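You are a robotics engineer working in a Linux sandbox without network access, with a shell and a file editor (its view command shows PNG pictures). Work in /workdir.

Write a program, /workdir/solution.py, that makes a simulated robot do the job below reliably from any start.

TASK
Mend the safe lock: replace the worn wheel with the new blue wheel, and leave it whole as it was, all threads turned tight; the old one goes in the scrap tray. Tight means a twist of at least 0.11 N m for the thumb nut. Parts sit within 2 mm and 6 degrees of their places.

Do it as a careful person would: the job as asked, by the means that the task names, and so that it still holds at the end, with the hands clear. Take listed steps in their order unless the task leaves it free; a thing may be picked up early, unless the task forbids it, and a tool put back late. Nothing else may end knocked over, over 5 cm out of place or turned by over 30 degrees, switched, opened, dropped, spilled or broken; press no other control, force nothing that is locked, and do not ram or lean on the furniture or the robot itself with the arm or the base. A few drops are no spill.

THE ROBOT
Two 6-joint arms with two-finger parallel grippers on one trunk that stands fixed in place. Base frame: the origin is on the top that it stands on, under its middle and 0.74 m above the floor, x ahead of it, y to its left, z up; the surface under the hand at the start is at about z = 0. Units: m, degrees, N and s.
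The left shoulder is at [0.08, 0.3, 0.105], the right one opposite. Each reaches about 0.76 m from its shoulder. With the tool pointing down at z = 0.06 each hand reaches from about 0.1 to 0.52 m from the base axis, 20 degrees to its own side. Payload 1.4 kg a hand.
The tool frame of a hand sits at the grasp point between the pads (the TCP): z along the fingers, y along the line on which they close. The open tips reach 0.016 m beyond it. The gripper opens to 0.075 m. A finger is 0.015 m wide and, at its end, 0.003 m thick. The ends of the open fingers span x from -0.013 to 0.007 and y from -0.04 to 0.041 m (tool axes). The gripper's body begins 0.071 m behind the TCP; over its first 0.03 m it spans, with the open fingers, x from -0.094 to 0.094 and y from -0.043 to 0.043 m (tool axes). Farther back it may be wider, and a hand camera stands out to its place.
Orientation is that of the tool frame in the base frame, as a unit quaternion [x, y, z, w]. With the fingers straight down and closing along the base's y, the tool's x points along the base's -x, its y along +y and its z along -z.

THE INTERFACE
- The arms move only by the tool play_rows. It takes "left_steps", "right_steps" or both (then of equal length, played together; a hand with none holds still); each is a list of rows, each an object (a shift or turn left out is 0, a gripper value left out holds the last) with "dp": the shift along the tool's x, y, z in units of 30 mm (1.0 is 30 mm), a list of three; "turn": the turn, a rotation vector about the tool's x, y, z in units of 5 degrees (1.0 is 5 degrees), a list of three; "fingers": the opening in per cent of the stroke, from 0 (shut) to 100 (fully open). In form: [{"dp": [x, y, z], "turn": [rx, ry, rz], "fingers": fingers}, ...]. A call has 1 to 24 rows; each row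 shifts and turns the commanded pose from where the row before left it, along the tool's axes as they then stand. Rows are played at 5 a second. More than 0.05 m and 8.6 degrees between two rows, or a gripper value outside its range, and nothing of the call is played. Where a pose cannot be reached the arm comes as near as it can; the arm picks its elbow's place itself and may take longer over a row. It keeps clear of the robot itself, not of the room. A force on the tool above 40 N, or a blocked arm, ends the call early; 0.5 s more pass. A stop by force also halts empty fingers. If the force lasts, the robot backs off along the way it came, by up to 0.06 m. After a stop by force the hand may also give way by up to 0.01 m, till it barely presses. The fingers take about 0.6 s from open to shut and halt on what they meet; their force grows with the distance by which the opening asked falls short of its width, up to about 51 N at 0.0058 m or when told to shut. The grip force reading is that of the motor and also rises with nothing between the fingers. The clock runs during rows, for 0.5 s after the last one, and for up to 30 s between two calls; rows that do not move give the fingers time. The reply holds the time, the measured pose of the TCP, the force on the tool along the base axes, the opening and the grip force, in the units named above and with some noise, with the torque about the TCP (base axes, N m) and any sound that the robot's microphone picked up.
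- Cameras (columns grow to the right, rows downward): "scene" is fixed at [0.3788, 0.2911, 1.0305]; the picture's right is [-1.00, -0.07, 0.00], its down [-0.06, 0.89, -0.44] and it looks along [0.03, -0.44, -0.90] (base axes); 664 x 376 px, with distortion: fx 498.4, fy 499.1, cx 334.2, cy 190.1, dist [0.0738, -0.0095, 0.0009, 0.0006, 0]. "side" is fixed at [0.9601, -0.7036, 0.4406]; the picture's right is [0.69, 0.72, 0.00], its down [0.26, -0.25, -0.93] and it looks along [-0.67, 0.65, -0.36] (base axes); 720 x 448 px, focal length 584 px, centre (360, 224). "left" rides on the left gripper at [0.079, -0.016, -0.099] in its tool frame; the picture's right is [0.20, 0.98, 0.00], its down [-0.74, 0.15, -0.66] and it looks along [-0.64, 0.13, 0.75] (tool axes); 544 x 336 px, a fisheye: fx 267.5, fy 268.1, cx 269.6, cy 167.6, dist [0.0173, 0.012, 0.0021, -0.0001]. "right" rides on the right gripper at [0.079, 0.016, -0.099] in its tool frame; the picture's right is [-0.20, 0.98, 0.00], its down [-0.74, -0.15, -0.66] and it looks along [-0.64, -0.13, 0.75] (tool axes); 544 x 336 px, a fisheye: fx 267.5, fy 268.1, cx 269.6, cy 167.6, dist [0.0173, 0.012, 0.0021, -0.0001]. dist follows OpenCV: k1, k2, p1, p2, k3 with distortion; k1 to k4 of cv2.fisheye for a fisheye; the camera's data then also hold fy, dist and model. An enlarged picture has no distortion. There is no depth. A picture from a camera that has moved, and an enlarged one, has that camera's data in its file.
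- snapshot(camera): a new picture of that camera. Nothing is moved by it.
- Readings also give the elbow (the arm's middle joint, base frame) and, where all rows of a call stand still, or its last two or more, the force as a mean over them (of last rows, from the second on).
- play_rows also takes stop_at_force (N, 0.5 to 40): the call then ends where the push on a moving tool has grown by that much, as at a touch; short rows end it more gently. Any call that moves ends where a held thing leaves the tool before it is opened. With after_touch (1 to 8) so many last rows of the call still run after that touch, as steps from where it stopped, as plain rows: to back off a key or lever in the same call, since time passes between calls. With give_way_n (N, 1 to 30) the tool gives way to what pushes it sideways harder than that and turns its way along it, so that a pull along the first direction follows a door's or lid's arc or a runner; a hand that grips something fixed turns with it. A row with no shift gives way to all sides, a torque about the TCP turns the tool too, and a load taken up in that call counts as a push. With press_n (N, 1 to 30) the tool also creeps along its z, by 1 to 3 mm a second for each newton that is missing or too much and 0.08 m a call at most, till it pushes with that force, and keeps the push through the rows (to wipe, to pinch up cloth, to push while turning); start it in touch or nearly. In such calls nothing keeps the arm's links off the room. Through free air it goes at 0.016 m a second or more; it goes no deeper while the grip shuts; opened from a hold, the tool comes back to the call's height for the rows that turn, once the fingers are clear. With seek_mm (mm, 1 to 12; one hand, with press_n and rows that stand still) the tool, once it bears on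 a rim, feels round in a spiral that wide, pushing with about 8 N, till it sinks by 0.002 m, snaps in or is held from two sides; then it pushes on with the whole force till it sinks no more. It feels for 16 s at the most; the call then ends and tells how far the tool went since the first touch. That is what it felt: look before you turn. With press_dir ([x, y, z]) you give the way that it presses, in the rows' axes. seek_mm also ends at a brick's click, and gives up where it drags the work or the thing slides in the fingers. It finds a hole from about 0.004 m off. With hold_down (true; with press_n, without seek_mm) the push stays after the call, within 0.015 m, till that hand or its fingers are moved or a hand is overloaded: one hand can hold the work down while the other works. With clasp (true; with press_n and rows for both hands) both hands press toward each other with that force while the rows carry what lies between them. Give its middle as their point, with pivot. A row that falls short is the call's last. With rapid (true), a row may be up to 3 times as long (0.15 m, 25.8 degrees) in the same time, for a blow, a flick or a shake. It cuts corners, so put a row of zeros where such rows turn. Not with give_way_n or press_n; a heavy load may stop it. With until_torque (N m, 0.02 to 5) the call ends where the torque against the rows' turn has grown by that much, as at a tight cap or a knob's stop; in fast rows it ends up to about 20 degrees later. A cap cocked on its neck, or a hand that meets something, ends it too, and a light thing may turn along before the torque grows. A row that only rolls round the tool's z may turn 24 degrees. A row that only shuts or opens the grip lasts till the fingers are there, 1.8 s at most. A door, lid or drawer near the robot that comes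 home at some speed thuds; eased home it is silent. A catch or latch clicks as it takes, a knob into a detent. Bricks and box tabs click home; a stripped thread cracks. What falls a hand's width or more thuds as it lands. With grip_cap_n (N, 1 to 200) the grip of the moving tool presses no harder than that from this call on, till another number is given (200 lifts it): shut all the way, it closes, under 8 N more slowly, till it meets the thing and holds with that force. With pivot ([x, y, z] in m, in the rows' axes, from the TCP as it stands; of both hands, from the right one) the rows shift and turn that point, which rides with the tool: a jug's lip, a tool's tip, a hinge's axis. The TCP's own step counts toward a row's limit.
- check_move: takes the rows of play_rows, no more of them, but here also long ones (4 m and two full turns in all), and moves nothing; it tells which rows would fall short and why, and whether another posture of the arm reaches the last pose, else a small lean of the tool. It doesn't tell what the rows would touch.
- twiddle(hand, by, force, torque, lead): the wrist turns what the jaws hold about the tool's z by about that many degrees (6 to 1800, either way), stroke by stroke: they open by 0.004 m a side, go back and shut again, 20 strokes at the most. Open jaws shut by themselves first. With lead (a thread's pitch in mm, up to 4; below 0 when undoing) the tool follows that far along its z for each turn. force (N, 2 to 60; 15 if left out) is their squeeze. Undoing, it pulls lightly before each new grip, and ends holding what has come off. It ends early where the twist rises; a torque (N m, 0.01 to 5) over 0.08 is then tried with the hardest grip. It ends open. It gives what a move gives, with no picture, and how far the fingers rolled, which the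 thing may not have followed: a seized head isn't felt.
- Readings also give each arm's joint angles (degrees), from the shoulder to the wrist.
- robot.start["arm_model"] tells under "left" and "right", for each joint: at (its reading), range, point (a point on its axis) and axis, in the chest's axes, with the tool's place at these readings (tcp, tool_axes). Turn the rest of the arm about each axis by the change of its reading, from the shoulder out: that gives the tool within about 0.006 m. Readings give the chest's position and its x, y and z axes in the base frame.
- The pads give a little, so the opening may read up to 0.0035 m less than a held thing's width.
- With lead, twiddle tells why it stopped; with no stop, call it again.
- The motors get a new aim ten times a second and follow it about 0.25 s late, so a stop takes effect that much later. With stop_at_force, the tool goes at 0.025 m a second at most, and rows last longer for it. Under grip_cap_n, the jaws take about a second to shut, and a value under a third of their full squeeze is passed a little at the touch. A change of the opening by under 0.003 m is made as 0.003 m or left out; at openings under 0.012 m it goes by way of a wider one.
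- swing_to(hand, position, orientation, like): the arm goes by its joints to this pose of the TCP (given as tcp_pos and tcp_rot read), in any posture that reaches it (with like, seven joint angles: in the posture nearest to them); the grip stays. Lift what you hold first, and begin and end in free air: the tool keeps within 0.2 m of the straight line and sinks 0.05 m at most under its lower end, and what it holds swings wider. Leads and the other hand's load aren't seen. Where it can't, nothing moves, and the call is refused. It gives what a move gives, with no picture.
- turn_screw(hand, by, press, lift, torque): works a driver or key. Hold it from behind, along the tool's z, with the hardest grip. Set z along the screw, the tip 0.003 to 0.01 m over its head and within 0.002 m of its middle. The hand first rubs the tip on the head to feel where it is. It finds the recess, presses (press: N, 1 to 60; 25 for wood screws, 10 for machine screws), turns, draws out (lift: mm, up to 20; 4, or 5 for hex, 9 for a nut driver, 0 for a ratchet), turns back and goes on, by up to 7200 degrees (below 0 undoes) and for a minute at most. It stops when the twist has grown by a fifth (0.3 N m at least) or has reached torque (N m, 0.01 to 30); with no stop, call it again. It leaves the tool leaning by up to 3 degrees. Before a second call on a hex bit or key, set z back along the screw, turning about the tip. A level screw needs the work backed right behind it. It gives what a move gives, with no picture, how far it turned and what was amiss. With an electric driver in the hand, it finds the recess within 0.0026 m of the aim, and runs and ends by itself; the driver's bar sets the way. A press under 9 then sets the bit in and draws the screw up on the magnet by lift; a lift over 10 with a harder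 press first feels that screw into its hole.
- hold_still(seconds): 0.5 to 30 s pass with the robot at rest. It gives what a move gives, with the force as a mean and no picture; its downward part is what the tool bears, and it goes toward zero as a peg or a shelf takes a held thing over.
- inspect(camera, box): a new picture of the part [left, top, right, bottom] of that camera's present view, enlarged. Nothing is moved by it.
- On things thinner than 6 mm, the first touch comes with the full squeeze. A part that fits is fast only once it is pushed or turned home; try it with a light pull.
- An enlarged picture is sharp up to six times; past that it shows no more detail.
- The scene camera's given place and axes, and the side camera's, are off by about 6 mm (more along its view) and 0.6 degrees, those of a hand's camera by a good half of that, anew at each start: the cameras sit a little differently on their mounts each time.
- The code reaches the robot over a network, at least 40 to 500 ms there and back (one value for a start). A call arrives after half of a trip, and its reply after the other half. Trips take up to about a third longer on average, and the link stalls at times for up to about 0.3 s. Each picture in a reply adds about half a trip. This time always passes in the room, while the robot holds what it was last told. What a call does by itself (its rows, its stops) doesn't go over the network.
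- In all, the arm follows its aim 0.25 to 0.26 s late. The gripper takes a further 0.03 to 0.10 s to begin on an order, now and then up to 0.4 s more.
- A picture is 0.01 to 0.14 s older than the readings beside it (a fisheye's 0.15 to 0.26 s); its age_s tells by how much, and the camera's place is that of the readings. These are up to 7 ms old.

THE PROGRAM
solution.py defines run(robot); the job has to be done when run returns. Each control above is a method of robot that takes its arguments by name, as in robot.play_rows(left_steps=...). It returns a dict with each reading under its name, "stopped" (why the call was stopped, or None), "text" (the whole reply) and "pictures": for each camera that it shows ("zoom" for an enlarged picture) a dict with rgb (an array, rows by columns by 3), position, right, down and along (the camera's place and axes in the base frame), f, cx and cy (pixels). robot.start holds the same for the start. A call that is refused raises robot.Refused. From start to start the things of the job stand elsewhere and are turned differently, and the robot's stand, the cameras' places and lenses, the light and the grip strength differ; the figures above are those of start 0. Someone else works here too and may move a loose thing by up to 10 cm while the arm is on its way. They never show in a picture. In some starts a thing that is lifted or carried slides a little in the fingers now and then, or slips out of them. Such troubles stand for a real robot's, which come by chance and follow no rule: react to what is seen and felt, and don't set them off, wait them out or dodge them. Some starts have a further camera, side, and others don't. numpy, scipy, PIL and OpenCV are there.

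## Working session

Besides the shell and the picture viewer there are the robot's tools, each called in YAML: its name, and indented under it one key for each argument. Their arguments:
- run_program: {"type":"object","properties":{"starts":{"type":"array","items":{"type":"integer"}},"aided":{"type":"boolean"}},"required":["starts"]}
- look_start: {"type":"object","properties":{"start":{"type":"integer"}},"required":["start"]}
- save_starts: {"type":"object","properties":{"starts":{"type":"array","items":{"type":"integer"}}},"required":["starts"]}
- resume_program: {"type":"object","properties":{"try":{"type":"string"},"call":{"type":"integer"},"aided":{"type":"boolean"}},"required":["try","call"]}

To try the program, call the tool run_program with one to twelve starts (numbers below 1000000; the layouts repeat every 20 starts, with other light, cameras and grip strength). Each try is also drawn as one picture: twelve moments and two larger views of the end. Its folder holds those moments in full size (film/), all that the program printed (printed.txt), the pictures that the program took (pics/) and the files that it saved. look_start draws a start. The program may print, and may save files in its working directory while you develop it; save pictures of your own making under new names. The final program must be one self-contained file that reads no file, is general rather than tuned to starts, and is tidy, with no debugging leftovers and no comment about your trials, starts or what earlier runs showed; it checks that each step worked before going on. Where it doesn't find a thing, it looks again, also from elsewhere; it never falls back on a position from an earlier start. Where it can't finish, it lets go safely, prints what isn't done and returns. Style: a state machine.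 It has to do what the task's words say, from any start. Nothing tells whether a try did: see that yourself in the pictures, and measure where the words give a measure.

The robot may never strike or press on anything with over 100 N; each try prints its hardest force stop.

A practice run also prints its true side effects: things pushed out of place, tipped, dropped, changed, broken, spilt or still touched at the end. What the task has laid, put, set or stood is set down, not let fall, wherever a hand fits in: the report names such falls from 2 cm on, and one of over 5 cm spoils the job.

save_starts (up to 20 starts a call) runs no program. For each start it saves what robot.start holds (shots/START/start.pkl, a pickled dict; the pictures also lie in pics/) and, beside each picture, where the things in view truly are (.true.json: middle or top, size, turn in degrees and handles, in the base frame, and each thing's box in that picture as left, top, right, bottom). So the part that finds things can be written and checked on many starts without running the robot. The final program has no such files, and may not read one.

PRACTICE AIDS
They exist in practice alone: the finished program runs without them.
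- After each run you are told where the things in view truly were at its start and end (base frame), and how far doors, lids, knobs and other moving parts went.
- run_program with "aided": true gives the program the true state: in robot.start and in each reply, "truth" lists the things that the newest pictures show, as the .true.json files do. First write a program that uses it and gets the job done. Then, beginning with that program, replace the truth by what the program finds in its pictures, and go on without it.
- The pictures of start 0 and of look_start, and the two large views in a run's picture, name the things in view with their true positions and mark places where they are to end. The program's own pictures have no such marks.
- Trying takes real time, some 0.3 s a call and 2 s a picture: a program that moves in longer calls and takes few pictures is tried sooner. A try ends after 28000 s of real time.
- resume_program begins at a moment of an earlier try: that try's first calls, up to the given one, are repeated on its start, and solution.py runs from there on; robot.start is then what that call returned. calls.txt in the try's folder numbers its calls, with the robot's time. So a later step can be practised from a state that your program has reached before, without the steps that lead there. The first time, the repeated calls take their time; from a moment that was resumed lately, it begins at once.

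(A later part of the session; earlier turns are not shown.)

```bash
cd /workdir; cat build.sh; wc -l src/*.py; cat solution.py
```

```text
#!/bin/bash
cd /workdir; cat src/*.py > ${1:-lib.py}
  104 src/a_geometry.py
  327 src/b_vision.py
  135 src/c_models.py
  319 src/d_arm.py
  246 src/e_bench.py
  324 src/f_hands.py
  416 src/g_job.py
 1871 total
import sys,os; sys.path.insert(0,'/workdir')
import dbg
from lib import *
def run(robot):
    s=int(os.getcwd().split('start')[-1]); c,nxt={270:(741,RED_WHEEL),260:(778,CAM),275:(232,NUTS[1]),263:(1154,NUTS[0])}[s]
    dbg.main(robot,saved=f'/workdir/runs/059_start{s}/st/{c}.pkl',most=14,stop=lambda job,name: job.steps[0][0] is nxt)
```

```bash
cd /workdir; cat src/f_hands.py
```

```text
# ---------------------------------------------------------------- handling

CLEAR_HEIGHT = 80 * MM
JAW_ROOM = 14 * MM
GAP = 3 * MM
FULL_GRIP = 200
FIRM_GRIP = 35
CARRYING_GRIP = 14
LIGHT_GRIP = 10
STROKE_STEP = 7.5 * DEG
STROKE_SWING = 16 * DEG
TIGHT = 0.11
HAND_OUTLINE = np.vstack([wedge.corners for _, wedge in hand_bodies(NEW_WHEEL.width, JAW_ROOM).pieces])
MOST_DRIFT = np.repeat([3.5 * MM, 2 * DEG], 3)


class Hand:
    """The working arm's ways of handling the parts. A grasp is the part's pose in the tool's frame."""

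    def __init__(self, arm, bench):
        self.arm, self.bench = arm, bench
        self.drift, self.setbacks = np.zeros(6), 0

    # -- choosing

    def is_clear(self, part, tool, gap=GAP):
        """Whether the fingers can open and shut round the part there, with that gap between the hand and all else."""
        bench = self.bench
        rims = np.vstack([carry(pose, thing.shape.rims()) for thing, pose in bench.places.items() if thing is not part])
        rims = rims[rims[:, 2] > carry(tool, (0, 0, TIP))[2] - part.hold + 2 * MM]
        return self.room_to_leaflet(tool) > 6 * MM + 2 * gap and (
            not len(rims) or hand_bodies(part.width, JAW_ROOM).gap(carry(inverse(tool), rims)) > gap)

    def room_to_leaflet(self, tool):
        return self.bench.room_to_leaflet(carry(tool, HAND_OUTLINE))

    def suits(self, part, grasp, pose, margin=1 * DEG, gap=GAP):
        """Whether the part can be taken from that pose, or brought to it, in this grasp."""
        arm, tool = self.arm, pose @ inverse(grasp)
        in_lock = BASE.distance(self.bench.places[BASE], pose[:3, 3]) == 0
        lift = in_lock * (max(part.entry, POST_TOP) - part.seat[2, 3])
        return (abs(arm.roll(tool)) < 112 * DEG - margin and (abs(tool[2, 1]) < LEVEL or part in HOODS)
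                and self.is_clear(part, tool, gap)
                and all(arm.margin(shifted(tool, UP * height)) > margin for height in (0, lift + 15 * MM))
                and not arm.fouls_robot(tool))

    def choose_grasp(self, part, *poses, gap=GAP):
        """The most upright grasp that suits all these poses of the part, or None; setbacks make it try other sides."""
        favoured = wrapped(self.setbacks // 2 * 66, 180)
        turns = [0] if part.period else sorted(range(-90, 90, 6), key=lambda degrees: abs(degrees - favoured))
        for lean, margin in [(0, 4), (6, 4), (0, 1)] + [(lean, 2) for lean in (-6, 12, -12, 20, -20, 30, -30, 40)]:
            tips = UP * (part.hold + 6 * MM * abs(np.sin(lean * DEG)))
            for degrees, back in itertools.product(turns, (0, 180)):
                grasp = inverse(tool_at(tips, (degrees + back) * DEG, lean * DEG))
                if all(self.suits(part, grasp, pose, margin * DEG, gap) for pose in poses):
                    return grasp
        return None

    def choose_spot(self, part, avoid=()):
        """A pose on the bare bench to which the held part can go, and from which it can be taken further."""
        bench = self.bench
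        onward = part.grasps if isinstance(part, Fallen) else [self.choose_grasp(part, bench.seat(part))]
        for point in bench.free_spots(part, avoid):
            for swing in 0, 30, -30, 60, -60, 90, -90, 135, -135, 180:
                pose = upright(point, yaw_of(bench.places[BASE]) + swing * DEG)
                if self.suits(part, bench.in_hand, pose, 4 * DEG) and any(
                        grasp is None or self.suits(part, grasp, pose, 4 * DEG) for grasp in onward):
                    return pose
        raise Trouble(f"there is no room on the bench for the {part.name}")

    def choose_strokes(self, tips):
        """The tool's poses over the widest clockwise stroke that the arm can make round a nut."""
        arm, best = self.arm, []
        for lean in 0, 8, -8, 16:
            poses = [tool_at(tips, arm.bearing(tips) - k * STROKE_STEP, lean * DEG) for k in range(-15, 16)]
            for fine, run in itertools.groupby(poses, lambda pose: arm.margin(shifted(pose, UP * 10 * MM)) > 1.5 * DEG):
                best = max(best, list(run) if fine else [], key=len)
            if len(best) > 18:
                break
        if len(best) < 6:
            raise Trouble("a thumb nut is out of the arm's reach")
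        spare = max(0, len(best) - 24) // 2
        return best[spare:spare + 24]

    # -- moving

    def lowest(self, tool):
        bench = self.bench
        tips = carry(tool, (0, 0, TIP))[2]
        return min(tips, carry(tool @ bench.in_hand, bench.held.shape.rims())[:, 2].min()) if bench.held else tips

    def raised(self, tool):
        return shifted(tool, UP * max(0, CLEAR_HEIGHT - self.lowest(tool)))

    def rise(self):
        self.arm.move(self.raised(self.arm.goal), stride=8 * MM)

    def get_clear(self):
        """Rise; where the robot's body stops a leaning hand, bring it upright on the way."""
        arm = self.arm
        try:
            self.rise()
        except Trouble:
            arm.move(self.raised(tool_at(carry(arm.goal, (0, 0, TIP)), heading(arm.goal))), stride=8 * MM)
        arm.regain_aim()

    def travel(self, goal, **options):
        """Go to the goal, if need be over the top of everything on the bench, and well in front of the leaflet."""
        arm, way = self.arm, difference(goal, self.arm.goal)
        if length(way[:2]) > 12 * MM or length(way[3:]) > 8 * DEG:
            self.rise()
            arm.regain_aim()
            route = arm.route(arm.goal, self.raised(goal), 25 * MM, 6.5 * DEG)
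            least = min(50 * MM, self.room_to_leaflet(arm.goal), self.room_to_leaflet(route[-1]))
            for k in range(len(route) - 1):
                while self.room_to_leaflet(route[k]) < least:
                    route[k] = shifted(route[k], -self.bench.leaflet[:3, 1] * 4 * MM)
            arm.move(*route, stride=45 * MM, swing=8 * DEG, **options)
        arm.move(goal, stride=10 * MM, **options)

    def holds(self, part):
        return abs(self.arm.opening() - part.width + 1.5 * MM) < 3 * MM

    def above(self, part, grasp, height):
        """The tool's pose, on its way to the grasp, with the fingertips this high over the part's top."""
        return self.bench.places[part] @ frame(UP * (part.height - part.hold + height)) @ inverse(grasp)

    def hover(self, part, grasp):
        tool = self.above(part, grasp, 8 * MM)
        self.travel(shifted(tool, UP * 8 * MM), opening=part.width + JAW_ROOM)
        if not self.arm.settle(tool, 2 * MM, 2 * MM) and self.arm.pose()[2, 3] > tool[2, 3] + 4 * MM:
            raise Trouble(f"something is in the way over the {part.name}")

    def take(self, part, grasp):
        arm, bench = self.arm, self.bench
        tool = bench.places[part] @ inverse(grasp)
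        arm.settle(self.above(part, grasp, 3 * MM))
        arm.move(shifted(tool, -UP * 3 * MM * (part is SPACER)), stride=3 * MM)
        for _ in range(3):
            if arm.pose()[2, 3] > tool[2, 3] + 1.5 * MM:
                arm.shift(-UP * 2 * MM)
        arm.relax()
        arm.squeeze(FULL_GRIP if part is HOOD or isinstance(part, Fallen) else CARRYING_GRIP)
        if not self.holds(part):
            raise Trouble(f"the fingers missed the {part.name}")
        self.now_holding(part, bench.places[part])

    def now_holding(self, part, pose):
        bench = self.bench
        bench.held, bench.in_hand = part, inverse(self.arm.pose()) @ pose
        bench.in_hand[1, 3] = 0
        self.setbacks = 0
        bench.seated.discard(part)
        del bench.places[part]

    def lower(self, distance, push):
        """Bring the held part down by that distance and push a little beyond; tells how far it is short."""
        arm = self.arm
        level = arm.pose()[2, 3] - distance
        arm.shift(UP * (level - push - arm.goal[2, 3]), stride=3 * MM)
        return arm.pose()[2, 3] - level

    def let_go(self, away=UP):
        arm, bench, part = self.arm, self.bench, self.bench.held
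        arm.relax()
        pose = bench.held_pose()
        arm.open_to(part.width + JAW_ROOM)
        bench.places[part], bench.held = upright(pose[:3, 3], yaw_of(pose)), None
        arm.shift(away * (part.height - part.hold + 12 * MM))

    def set_down(self, pose):
        """Lay the held part on the bench; tells whether it got there."""
        arm, bench = self.arm, self.bench
        self.travel(shifted(pose, UP * 14 * MM) @ inverse(bench.in_hand))
        unseen_slide = 0 if bench.see_held() else bench.held.height - bench.held.hold
        arm.settle(shifted(pose, UP * 10 * MM) @ inverse(bench.in_hand), 3 * MM, 3 * MM)
        if self.lower(bench.held_pose()[2, 3], 6 * MM) > 7 * MM + unseen_slide:
            return False
        self.let_go()
        return True

    def thread_on(self, part):
        """Bring the held part's hole onto its post or stud; tells whether it went on.

        Where it lands on top instead, the camera tells how far the hand drifts on its way down,
        and later attempts spread out in a spiral.
        """
        arm, bench = self.arm, self.bench
        seat, sideways = bench.seat(part), np.array([1, 1, 0, 0, 0, 1])

        def over(height, aside=0):
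            pose = shifted(seat, UP * (part.entry + height - seat[2, 3]) + aside)
            return nudged(pose, -self.drift) @ inverse(bench.in_hand)

        first = max(10 * MM, (BASE.height + 8 * MM - part.entry) * (part is HOOD))
        self.travel(over(first))
        arm.squeeze(FULL_GRIP)
        arm.settle(over(first), 2 * MM, 3 * MM)
        bench.see_lock()
        bench.see_held()
        arm.settle(over(first), 1.2 * MM, 3 * MM)
        for attempt in range(14):
            aside = turn(UP * attempt * 137.5 * DEG) @ (0.6 * MM * max(0, attempt - 1) ** 0.5, 0, 0)
            arm.move(over(9 * MM), stride=4 * MM)
            arm.settle(over(6 * MM, aside), across=0.5 * MM)
            start = difference(arm.pose(), over(6 * MM))
            if self.lower(bench.held_pose()[2, 3] - part.entry, 7 * MM) < -3 * MM:
                return True
            miss = difference(bench.sight_tool()[1] @ bench.in_hand, seat) - start
            self.drift = np.clip(self.drift + 0.65 * miss * sideways, -MOST_DRIFT, MOST_DRIFT)
            arm.move(over(6 * MM), stride=4 * MM)
            bench.see_held()
        self.drift = np.zeros(6)
        return False

    def lay_in_tray(self):
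        """Set the held wheel on the tray's floor, leaning the hand outward as far as its reach asks for."""
        arm, bench, part = self.arm, self.bench, self.bench.held
        spot = carry(bench.places[TRAY], UP * TRAY_FLOOR)
        spot -= turn(UP * arm.bearing(spot)) @ (20 * MM, 0, 0)
        tool = self.leaning_over(spot + UP * 20 * MM)
        tool = shifted(tool, UP * (spot[2] - self.lowest(tool)))
        self.travel(self.raised(tool))
        was = bench.places[TRAY]
        if not bench.see(TRAY, 30 * MM):
            return False
        tool = shifted(tool, bench.places[TRAY][:3, 3] - was[:3, 3])
        arm.move(self.raised(tool), shifted(tool, UP * 15 * MM), stride=8 * MM)
        arm.squeeze(FULL_GRIP)
        landed = any(self.lower(8 * MM, 3 * MM) > 4 * MM for _ in range(6))
        floor = self.lowest(arm.pose())
        if not landed or floor > bench.places[TRAY][2, 3] + TRAY.height - 8 * MM:
            raise Trouble("the floor of the scrap tray is not felt where it should be")
        self.let_go()
        bench.places[part][2, 3] = floor
        return True

    def tipped(self):
        """A pose of the tool, leaning far out along x, that brings the held, fallen part well toward upright; or None."""
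        part = self.bench.held
        tools = (tool_at(np.zeros(3), 0, part.tipping) @ upright((0, 0, 0), roll * DEG) for roll in (0, 90, -90))
        return next((tool for tool in tools if (tool @ self.bench.in_hand)[2, :3] @ part.axis > part.axis[2] + 0.65), None)

    def tip(self):
        """Set the held, fallen part down with the hand leaning far out, so that it settles a quarter turn further."""
        arm, bench, part, tipped = self.arm, self.bench, self.bench.held, self.tipped()
        tipped = shifted(tipped, -carry(tipped @ bench.in_hand, UP * part.height / 2))
        for point, swing in itertools.product(bench.free_spots(HOOD), (0, 25, -25, 50, -50)):
            tool = upright(point, arm.bearing(point) + swing * DEG) @ tipped
            tool = shifted(tool, -UP * self.lowest(tool))
            poses = tool, tool @ frame((0, 0, -45 * MM)), tool_at(point + UP * 50 * MM, heading(tool))
            if min(map(arm.margin, poses)) > 3 * DEG and self.is_clear(part, tool) and not any(map(arm.fouls_robot, poses)):
                self.travel(shifted(tool, UP * 12 * MM))
                arm.settle(shifted(tool, UP * 8 * MM), 3 * MM, 3 * MM)
                self.lower(self.lowest(arm.pose()), 5 * MM)
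                self.let_go(away=-tool[:3, 2])
                self.travel(self.raised(poses[-1]))
                return
        raise Trouble(f"there is no room on the bench to tip the {part.name}")

    def viewpoints(self, point):
        """Poses high over the bench, clear of the leaflet, from which the hand camera sees the point."""
        arm = self.arm
        for swing in np.roll((0, 50, -50, 100, -100), -self.setbacks):
            yaw = arm.bearing(point) + swing * DEG
            away = (point - turn(UP * yaw) @ (50 * MM, 0, 0) - arm.pivots[0]) * (1, 1, 0)
            tips = arm.pivots[0] * (1, 1, 0) + unit(away) * np.clip(length(away), 0.21, 0.37) + UP * 0.1
            tool = tool_at(tips, yaw)
            in_front = carry(inverse(self.bench.places[BASE]), tips)[1] < 70 * MM and abs(arm.bearing(tips)) < 100 * DEG
            if in_front and self.room_to_leaflet(tool) > 25 * MM and length(tips[:2]) > 0.15 and arm.margin(tool) > DEG:
                yield tool

    def look_sidelong(self, part):
        """See the part from one of its long sides, which tells which way round it lies."""
        pose = self.bench.places[part]
        for tool in self.viewpoints(pose[:3, 3]):
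            if abs(unit(carry(inverse(pose) @ tool, self.arm.mount[:3, 3]))[1]) > 0.3:
                self.travel(tool, opening=FULL_OPENING)
                if self.bench.see(part):
                    return

    def leaning_over(self, point):
        """The most upright pose of the tool with the fingertips at the point."""
        for lean in range(0, 52, 2):
            tool = tool_at(point, self.arm.bearing(point), lean * DEG)
            if self.arm.margin(tool) > 3 * DEG:
                return tool
        raise Trouble("that place is out of the arm's reach")

    # -- thumb nuts

    def reach_for_nut(self, nut, tool):
        """Bring the open fingers round the nut, at this pose of a stroke."""
        arm, opening = self.arm, nut.width + JAW_ROOM
        if length(arm.goal[:3, 3] - tool[:3, 3]) > 12 * MM:
            above = shifted(tool, UP * 18 * MM)
            self.travel(above, opening=opening)
            arm.settle(above, 2 * MM, 2 * MM)
            self.bench.see_lock()
            arm.settle(above, 1.5 * MM, 2 * MM)
        arm.move(tool, stride=4 * MM, swing=STROKE_SWING, rapid=True)
        arm.settle(tool, 1.2 * MM, 1.5 * MM, tries=3)

    def pinch_nut(self, nut, force):
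        self.arm.squeeze(force)
        if not self.holds(nut):
            self.unpinch_nut(nut)
            raise Trouble(f"the fingers missed the {nut.name}")

    def unpinch_nut(self, nut):
        self.arm.relax()
        self.arm.open_to(nut.width + JAW_ROOM)

    def comes_free(self):
        """Pull lightly at the pinched nut; tells whether it came along."""
        arm, start = self.arm, self.arm.goal
        level = arm.pose()[2, 3]
        arm.shift(UP * 8 * MM)
        if arm.pose()[2, 3] > level + 4 * MM:
            return True
        arm.move(start, stride=8 * MM)
        return False
```

```bash
cd /workdir; cat src/g_job.py
```

```text
# ---------------------------------------------------------------- the job

ASIDE, SCRAP, UPRIGHT = "laid aside", "put in the scrap tray", "turned upright"
LOCK, RETIGHTENED = "fitted", "tightened again with both nuts on"
STEPS = ([(part, ASIDE) for part in (*NUTS, HOOD, CAM, RED_WHEEL, SPACER)] + [(WORN_WHEEL, SCRAP)]
         + [(part, LOCK) for part in (NEW_WHEEL, SPACER, RED_WHEEL, CAM, HOOD, *NUTS)]
         + [(nut, RETIGHTENED) for nut in NUTS])
SPARES = (NEW_WHEEL, STAND.height), (TRAY, 0.0)
TROUBLES_PER_STEP = 20
DOUBT = 4
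MOST_TURNING = 12 * 360 * DEG


class Job:
    """A state machine: each state is a method that does its work, checks it, and returns the next state."""

    def __init__(self, robot):
        self.arms = [Arm(robot, side) for side in ("left", "right")]
        self.bench = Bench(robot)
        self.arm = self.hand = self.home = None
        self.steps, self.astray, self.lost_at, self.leaflet_seen = list(STEPS), False, {}, False
        self.threaded, self.undone, self.thread, self.idle_twists = set(NUTS), dict.fromkeys(NUTS, 0.0), 0.0, [0.0]
        self.further_turns = NUTS * 2
        self.resume = self.find_lock

    @property
    def part(self):
        return self.steps[0][0]

    @property
    def destination(self):
        return self.steps[0][1]

    # -- getting ready

    def find_lock(self):
        """Look with the scene camera; if that does not do, again with one hand after the other drawn back."""
        lock = self.spot_lock()
        for arm in self.arms:
            if lock is None:
                start = arm.goal
                self.draw_back(arm)
                lock = self.spot_lock()
                arm.move(start, stride=15 * MM)
        if lock is None:
            raise Trouble("the lock is not made out")
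        bench = self.bench
        bench.places[BASE] = upright(lock[:3, 3] * (1, 1, 0), yaw_of(lock))
        bench.leaflet = bench.places[BASE] @ frame((0, BASE.width / 2 + 10 * MM, 0))
        for part, destination in STEPS:
            if destination in (ASIDE, SCRAP):
                bench.places[part] = bench.seat(part)
                bench.seated.add(part)
        return self.choose_arm

    def spot_lock(self):
        bench = self.bench
        if not bench.search(CLOSED_LOCK, bench.scene, np.array([0.35, 0.0, 0.0]), 0.55):
            return None
        lock = bench.places.pop(CLOSED_LOCK)
        oriented = bench.orient_lock(lock, bench.scene)
        return None if oriented is None else upright(lock[:3, 3], yaw_of(oriented))

    @staticmethod
    def draw_back(arm):
        arm.regain_aim()
        arm.shift((-0.13, 0, 0), stride=15 * MM)

    def choose_arm(self):
        """The nearer arm works, unless it stands behind the lock, where the leaflet is in its way."""
        bench, lock = self.bench, self.bench.places[BASE]
        self.arms.sort(key=lambda arm: arm.reach(lock[:3, 3]) + 0.5 * max(0, carry(inverse(lock), arm.pivots[0])[1]))
        self.arm = bench.arm = self.arms[0]
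        self.hand, self.home = Hand(self.arm, bench), self.arm.goal
        bench.see_bare()
        self.leaflet_seen = bench.find_leaflet(bench.scene)
        self.draw_back(self.arm)
        for thing, level in SPARES:
            bench.search(thing, bench.scene, lock[:3, 3] + UP * level, 0.45)
        self.home, self.resume = self.arm.goal, self.check_camera
        return self.check_camera

    def check_camera(self):
        """Turn the hand till its fingertips stand out well from what lies behind them."""
        arm, tries = self.arm, []
        for degrees in 0, 50, 90, -50, -90:
            swing = turn(UP * degrees * DEG * np.sign(self.home[1, 3]))
            arm.move(frame(self.home[:3, 3], swing @ self.home[:3, :3]), opening=FULL_OPENING)
            tries.append(arm.find_mount())
            if tries[-1][1] > 0.9:
                break
        mount, share = max(tries, key=lambda one: one[1])
        if share < GOOD_SHARE:
            raise Trouble("the hand camera does not make out the fingertips")
        arm.mount, self.resume = mount, self.check_arm
        return self.check_arm

    def check_arm(self):
        """Look at the lock from several places to learn how far the readings are off, and feel the joints' friction."""
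        arm, lock = self.arm, self.bench.places[BASE]
        along = min(yaw_of(lock), yaw_of(lock) + np.pi, key=lambda yaw: abs(wrapped(yaw - arm.bearing(lock[:3, 3]))))
        for back, swing, height, room in (45, 0, 100, 55), (20, 25, 90, 20), (0, -20, 85, 10), (0, 0, 90, 10):
            tool = tool_at(carry(upright(lock[:3, 3], along), np.array([-back, 0, height]) * MM), along + swing * DEG)
            arm.move(tool)
            arm.ease_to(tool)
            self.bench.see_lock(room * MM)
        arm.find_friction()
        self.resume = self.find_spares
        return self.find_spares

    def find_spares(self):
        bench, lock = self.bench, self.bench.places[BASE][:3, 3]
        for thing, level in SPARES:
            if thing not in bench.places and not any(
                    bench.search(thing, eye, lock + UP * level, 0.45) for eye in self.outlooks(lock)):
                raise Trouble(f"the {thing.name} is nowhere to be seen", weight=4)
        self.leaflet_seen = self.leaflet_seen or any(map(bench.find_leaflet, self.outlooks(lock)))
        bench.places[STAND] = upright(bench.places[NEW_WHEEL][:3, 3] * (1, 1, 0))
        idle = self.arms[1]
        if length(idle.goal[:2, 3] - bench.places[TRAY][:2, 3]) < 0.25:
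            idle.regain_aim()
            idle.shift(UP * 0.12, stride=15 * MM)
        self.resume = self.next_move
        return self.next_move

    def outlooks(self, centre):
        """Offers the cameras in turn, with the hand where it is and then at other places round the centre."""
        self.hand.rise()
        for tool in [None, *self.hand.viewpoints(centre), self.home]:
            if tool is not None:
                self.hand.travel(tool, opening=None if self.bench.held else FULL_OPENING)
            yield from (self.arm, self.bench.scene)

    def find_again(self, thing):
        """Look for the thing round its last place, then farther off; gives the form in which it lies.

        The first round passes over places where the hand has tried for it in vain.
        """
        bench = self.bench
        last = bench.places.pop(thing)
        lost_at = self.lost_at.setdefault(thing, last[:3, 3] * (1, 1, 0))
        ring = [turn(UP * k * 60 * DEG) @ (1.5 * SEARCH_SPAN, 0, 0) for k in range(6)]
        bench.doubted = bench.doubted + [last[:3, 3]] if self.hand.setbacks >= DOUBT else []
        try:
            for centre in lost_at + [np.zeros(3), np.zeros(3), *ring]:
                for eye in self.outlooks(centre) if bench.room_to_leaflet(centre) > -SEARCH_SPAN / 2 else ():
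                    form = bench.look_round(thing, eye, upright(centre, yaw_of(last)))
                    if form:
                        return form
                bench.doubted = []
        finally:
            bench.places.setdefault(thing, last)
        raise Trouble(f"the {thing.name} is nowhere to be seen", weight=6)

    # -- one part after the other

    def next_move(self):
        if not self.steps:
            return self.withdraw
        if self.part in self.threaded:
            return self.loosen if self.destination == ASIDE else self.run_down
        if not self.bench.held:
            return self.find_part if self.astray else self.approach
        if self.destination == SCRAP:
            return self.scrap
        if self.destination == UPRIGHT and self.hand.tipped() is not None:
            return self.tip
        if self.destination in (ASIDE, UPRIGHT):
            return self.lay_aside
        fits = self.hand.suits(self.part, self.bench.in_hand, self.bench.seat(self.part), 0.2 * DEG)
        return self.insert if fits else self.lay_aside

    def step_done(self):
        print(f"{self.part.name}: {self.destination}")
        self.steps.pop(0)
        return self.next_move

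    def strokes(self):
        return self.hand.choose_strokes(carry(self.bench.seat(self.part), UP * 6 * MM))

    def loosen(self):
        arm, hand, nut, stroke = self.arm, self.hand, self.part, self.strokes()[::-1]
        while self.undone[nut] < MOST_TURNING:
            hand.reach_for_nut(nut, stroke[0])
            hand.pinch_nut(nut, FULL_GRIP)
            arm.move(*stroke[1::2], stroke[-1], swing=STROKE_SWING, rapid=True)
            self.undone[nut] += STROKE_STEP * (len(stroke) - 1)
            if hand.comes_free():
                self.threaded.remove(nut)
                self.undone[nut] = self.thread = max(self.thread, self.undone[nut])
                hand.now_holding(nut, upright(carry(arm.pose(), (0, 0, TIP)) - UP * 1.5 * MM, yaw_of(self.bench.seat(nut))))
                arm.squeeze(CARRYING_GRIP)
                hand.rise()
                self.bench.see_held()
                return self.next_move
            hand.unpinch_nut(nut)
        self.undone[nut] = 0
        raise Trouble(f"the {nut.name} does not come off")

    def grasp(self):
        """A grasp in which the part can go straight on; failing that, any in which it can be taken, however tight."""
        hand, part, pose = self.hand, self.part, self.bench.places[self.part]
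        if isinstance(part, Fallen):
            suitable = (grasp for grasp in part.grasps if hand.suits(part, grasp, pose))
            grasp = next(itertools.islice(suitable, hand.setbacks // 2 * 3, None), None)
        else:
            grasp = hand.choose_grasp(part, pose, self.bench.seat(part)) if hand.setbacks < 6 else None
        for gap in GAP, 0.5 * MM, -2 * MM:
            grasp = hand.choose_grasp(part, pose, gap=gap) if grasp is None else grasp
        if grasp is None:
            self.astray = True
            raise Trouble(f"the fingers cannot get at the {part.name}")
        return grasp

    def approach(self):
        """Make sure from a safe height that the part lies where it was last seen."""
        hand, bench, part = self.hand, self.bench, self.part
        if hand.setbacks % (DOUBT + 1) == DOUBT:
            return self.find_part
        if part not in bench.seated:
            hand.travel(hand.raised(bench.places[part] @ inverse(self.grasp())), opening=part.width + JAW_ROOM)
            if not bench.see(part, 16 * MM):
                return self.find_part
        return self.pick

    def find_part(self):
        bench = self.bench
        if self.destination == UPRIGHT:
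            fallen, _ = self.steps.pop(0)
            bench.places[self.part] = bench.places.pop(fallen)
        part, self.astray = self.part, True
        bench.seated.discard(part)
        form = self.find_again(part)
        self.astray, foot = False, bench.places[form][:3, 3]
        if form is not part:
            del bench.places[part]
            self.steps.insert(0, (form, UPRIGHT))
            if form is FALLEN_HOOD:
                self.hand.look_sidelong(form)
        elif self.destination == SCRAP and TRAY.distance(bench.places[TRAY], foot) == 0:
            return self.step_done
        elif length(foot[:2] - bench.seat(part)[:2, 3]) < 4 * MM and foot[2] < part.entry:
            bench.seated.add(part)
            self.threaded |= {part} & set(NUTS)
        raise Trouble(f"the {form.name} lay elsewhere than expected")

    def pick(self):
        """Take the part, after a last look from close by; if other things keep hiding it from there, without one."""
        hand, bench, part = self.hand, self.bench, self.part
        expected, grasp = bench.places[part], self.grasp()
        hand.hover(part, grasp)
        if part in bench.seated:
            bench.see_lock()
        if not bench.see(part) and hand.setbacks < DOUBT - 1:
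            return self.find_part
        if length(difference(bench.places[part], expected)[3:]) > 5 * DEG:
            raise Trouble(f"the {part.name} is turned otherwise than thought")
        self.lost_at.clear()
        hand.take(part, grasp)
        hand.rise()
        bench.see_held()
        return self.next_move

    def tip(self):
        self.hand.tip()
        return self.find_part

    def lay_aside(self):
        hand, bench, part, taken = self.hand, self.bench, self.part, []
        while not hand.set_down(pose := hand.choose_spot(part, taken)):
            taken.append(pose[:3, 3])
            hand.rise()
        if not bench.see(part):
            raise Trouble(f"the {part.name} is not where it was laid")
        if self.destination != ASIDE:
            raise Trouble(f"the {part.name} has to be taken anew")
        return self.step_done

    def scrap(self):
        hand, bench, part = self.hand, self.bench, self.part
        if not hand.lay_in_tray():
            self.find_again(TRAY)
            raise Trouble("the scrap tray is not where it was")
        hand.rise()
        if not bench.see(part, 25 * MM) or TRAY.distance(bench.places[TRAY], bench.places[part][:3, 3]) > 0:
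            raise Trouble(f"the {part.name} is not seen in the tray")
        return self.step_done

    def insert(self):
        hand, bench, part = self.hand, self.bench, self.part
        if not hand.thread_on(part):
            print(f"The {part.name} does not go on in this grasp.")
            return self.lay_aside
        if part in NUTS:
            return self.start_thread
        if hand.lower(bench.held_pose()[2, 3] - part.seat[2, 3], 4 * MM) > 2.5 * MM:
            bench.see_held()
            if hand.lower(bench.held_pose()[2, 3] - part.seat[2, 3], 6 * MM) > 2.5 * MM:
                raise Trouble(f"the {part.name} sticks on its way down")
        hand.let_go()
        bench.seated.add(part)
        return self.check_seat

    def check_seat(self):
        bench, part = self.bench, self.part
        yaw = yaw_of(bench.places[part])
        bench.places[part] = upright(bench.seat(part)[:3, 3], yaw)
        self.arm.ease_to(self.arm.goal)
        bench.see_lock()
        if not bench.see(part, 4 * MM):
            raise Trouble(f"the {part.name} is not seen in its place")
        off = difference(bench.places[part], bench.seat(part))
        if length(off[:3]) > 1.8 * MM or (part is not SPACER and abs(off[5]) > 3.5 * DEG):
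            raise Trouble(f"the {part.name} sits {length(off[:3]) / MM:.1f} mm and {off[5] / DEG:.1f} degrees off")
        return self.step_done

    def start_thread(self):
        """Press the nut lightly on the thread and give it its first turn before letting go."""
        arm, hand, bench, nut = self.arm, self.hand, self.bench, self.part
        hand.lower(bench.held_pose()[2, 3] - nut.seat[2, 3] - 5 * MM, 3 * MM)
        axis = frame(bench.seat(nut)[:3, 3])
        twists = [axis @ upright((0, 0, 0), -k * STROKE_STEP) @ inverse(axis) @ arm.goal for k in range(1, 21)]
        arm.move(*itertools.takewhile(lambda tool: arm.margin(tool) > 1.5 * DEG, twists), swing=8 * DEG)
        hand.let_go()
        bench.seated.add(nut)
        self.threaded.add(nut)
        return self.run_down

    def run_down(self):
        """Turn the nut as far as it was undone, in a grip so light that it slips once the nut is down."""
        arm, hand, nut, stroke = self.arm, self.hand, self.part, self.strokes()
        while self.undone[nut] > STROKE_STEP:
            hand.reach_for_nut(nut, stroke[0])
            hand.pinch_nut(nut, LIGHT_GRIP)
            self.undone[nut] -= STROKE_STEP * (len(stroke) - 1)
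            arm.move(*(shifted(tool, -UP * MM) for tool in (*stroke[1::2], stroke[-1])), swing=STROKE_SWING, rapid=True)
            self.idle_twists.append(arm.twist())
            hand.unpinch_nut(nut)
        self.bench.places[nut] = self.bench.seat(nut)
        return self.tighten

    def tighten(self):
        """Turn on in a firm grip till it slips round the nut, with even its mean twist above what counts as tight.

        Drawing the hood down with one nut can slacken the other, so they take turns till the last had no slack.
        """
        arm, hand, nut, stroke = self.arm, self.hand, self.part, self.strokes()
        sweep, idle = stroke[max(0, len(stroke) // 2 - 5):][:11], np.median(self.idle_twists[-12:])
        for attempt, force in enumerate([FIRM_GRIP] * 4 + [1.3 * FIRM_GRIP] * 8):
            hand.reach_for_nut(nut, sweep[0])
            hand.pinch_nut(nut, force)
            twists = []
            for tool in sweep[1:]:
                arm.move(tool, swing=3 * DEG)
                twists.append(arm.twist() - idle)
            hand.unpinch_nut(nut)
            if np.mean(twists) > TIGHT and np.mean(twists[:len(twists) // 2]) > 0.75 * TIGHT:
                if attempt and len(self.steps) == 1 and self.further_turns:
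                    self.steps.append((self.further_turns.pop(0), RETIGHTENED))
                print(f"{nut.name}: turned with {np.mean(twists):.2f} N m in the mean, {max(twists):.2f} N m at the most")
                return self.check_nut
        self.steps.insert(0, (nut, ASIDE))
        raise Trouble(f"the {nut.name} does not get tight")

    def check_nut(self):
        bench, nut = self.bench, self.part
        self.arm.shift(UP * 16 * MM)
        bench.see_lock()
        if not bench.see(nut, 4 * MM) or bench.places[nut][2, 3] > nut.seat[2, 3] + 1.8 * MM:
            raise Trouble(f"the {nut.name} is not seen down on the hood")
        return self.step_done

    # -- endings and mishaps

    def withdraw(self):
        self.hand.travel(self.home, opening=FULL_OPENING)
        print("The lock is mended.")

    def recover(self):
        """Get the hand into free air, and take note if a part has left it."""
        arm, bench = self.arm, self.bench
        if arm:
            part = bench.held
            self.hand.setbacks += part is None
            if part and not self.hand.holds(part):
                bench.places[part] = upright(bench.held_pose()[:3, 3] * (1, 1, 0), yaw_of(bench.held_pose()))
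                bench.held, self.astray = None, True
            if self.steps and not bench.held:
                arm.open_to(self.part.width + JAW_ROOM)
            self.hand.get_clear()
        return self.resume

    def give_up(self):
        """Lay down what is held, and take the hand out of the way."""
        if self.arm:
            self.recover()
            if self.bench.held:
                self.hand.set_down(self.hand.choose_spot(self.bench.held))
            self.hand.travel(self.home)


def run(robot):
    job, troubles, endings = Job(robot), Counter(), 0
    state = job.find_lock
    while state and endings < 4:
        try:
            state = state()
        except (Trouble, ValueError, robot.Refused) as trouble:
            print(f"Trouble: {trouble}.")
            troubles[tuple(job.steps[:1])] += getattr(trouble, "weight", 1)
            endings += max(troubles.values()) > TROUBLES_PER_STEP
            state = job.give_up if endings else job.recover
    for part, destination in job.steps:
        print(f"Not done: the {part.name} is not {destination}.")
```

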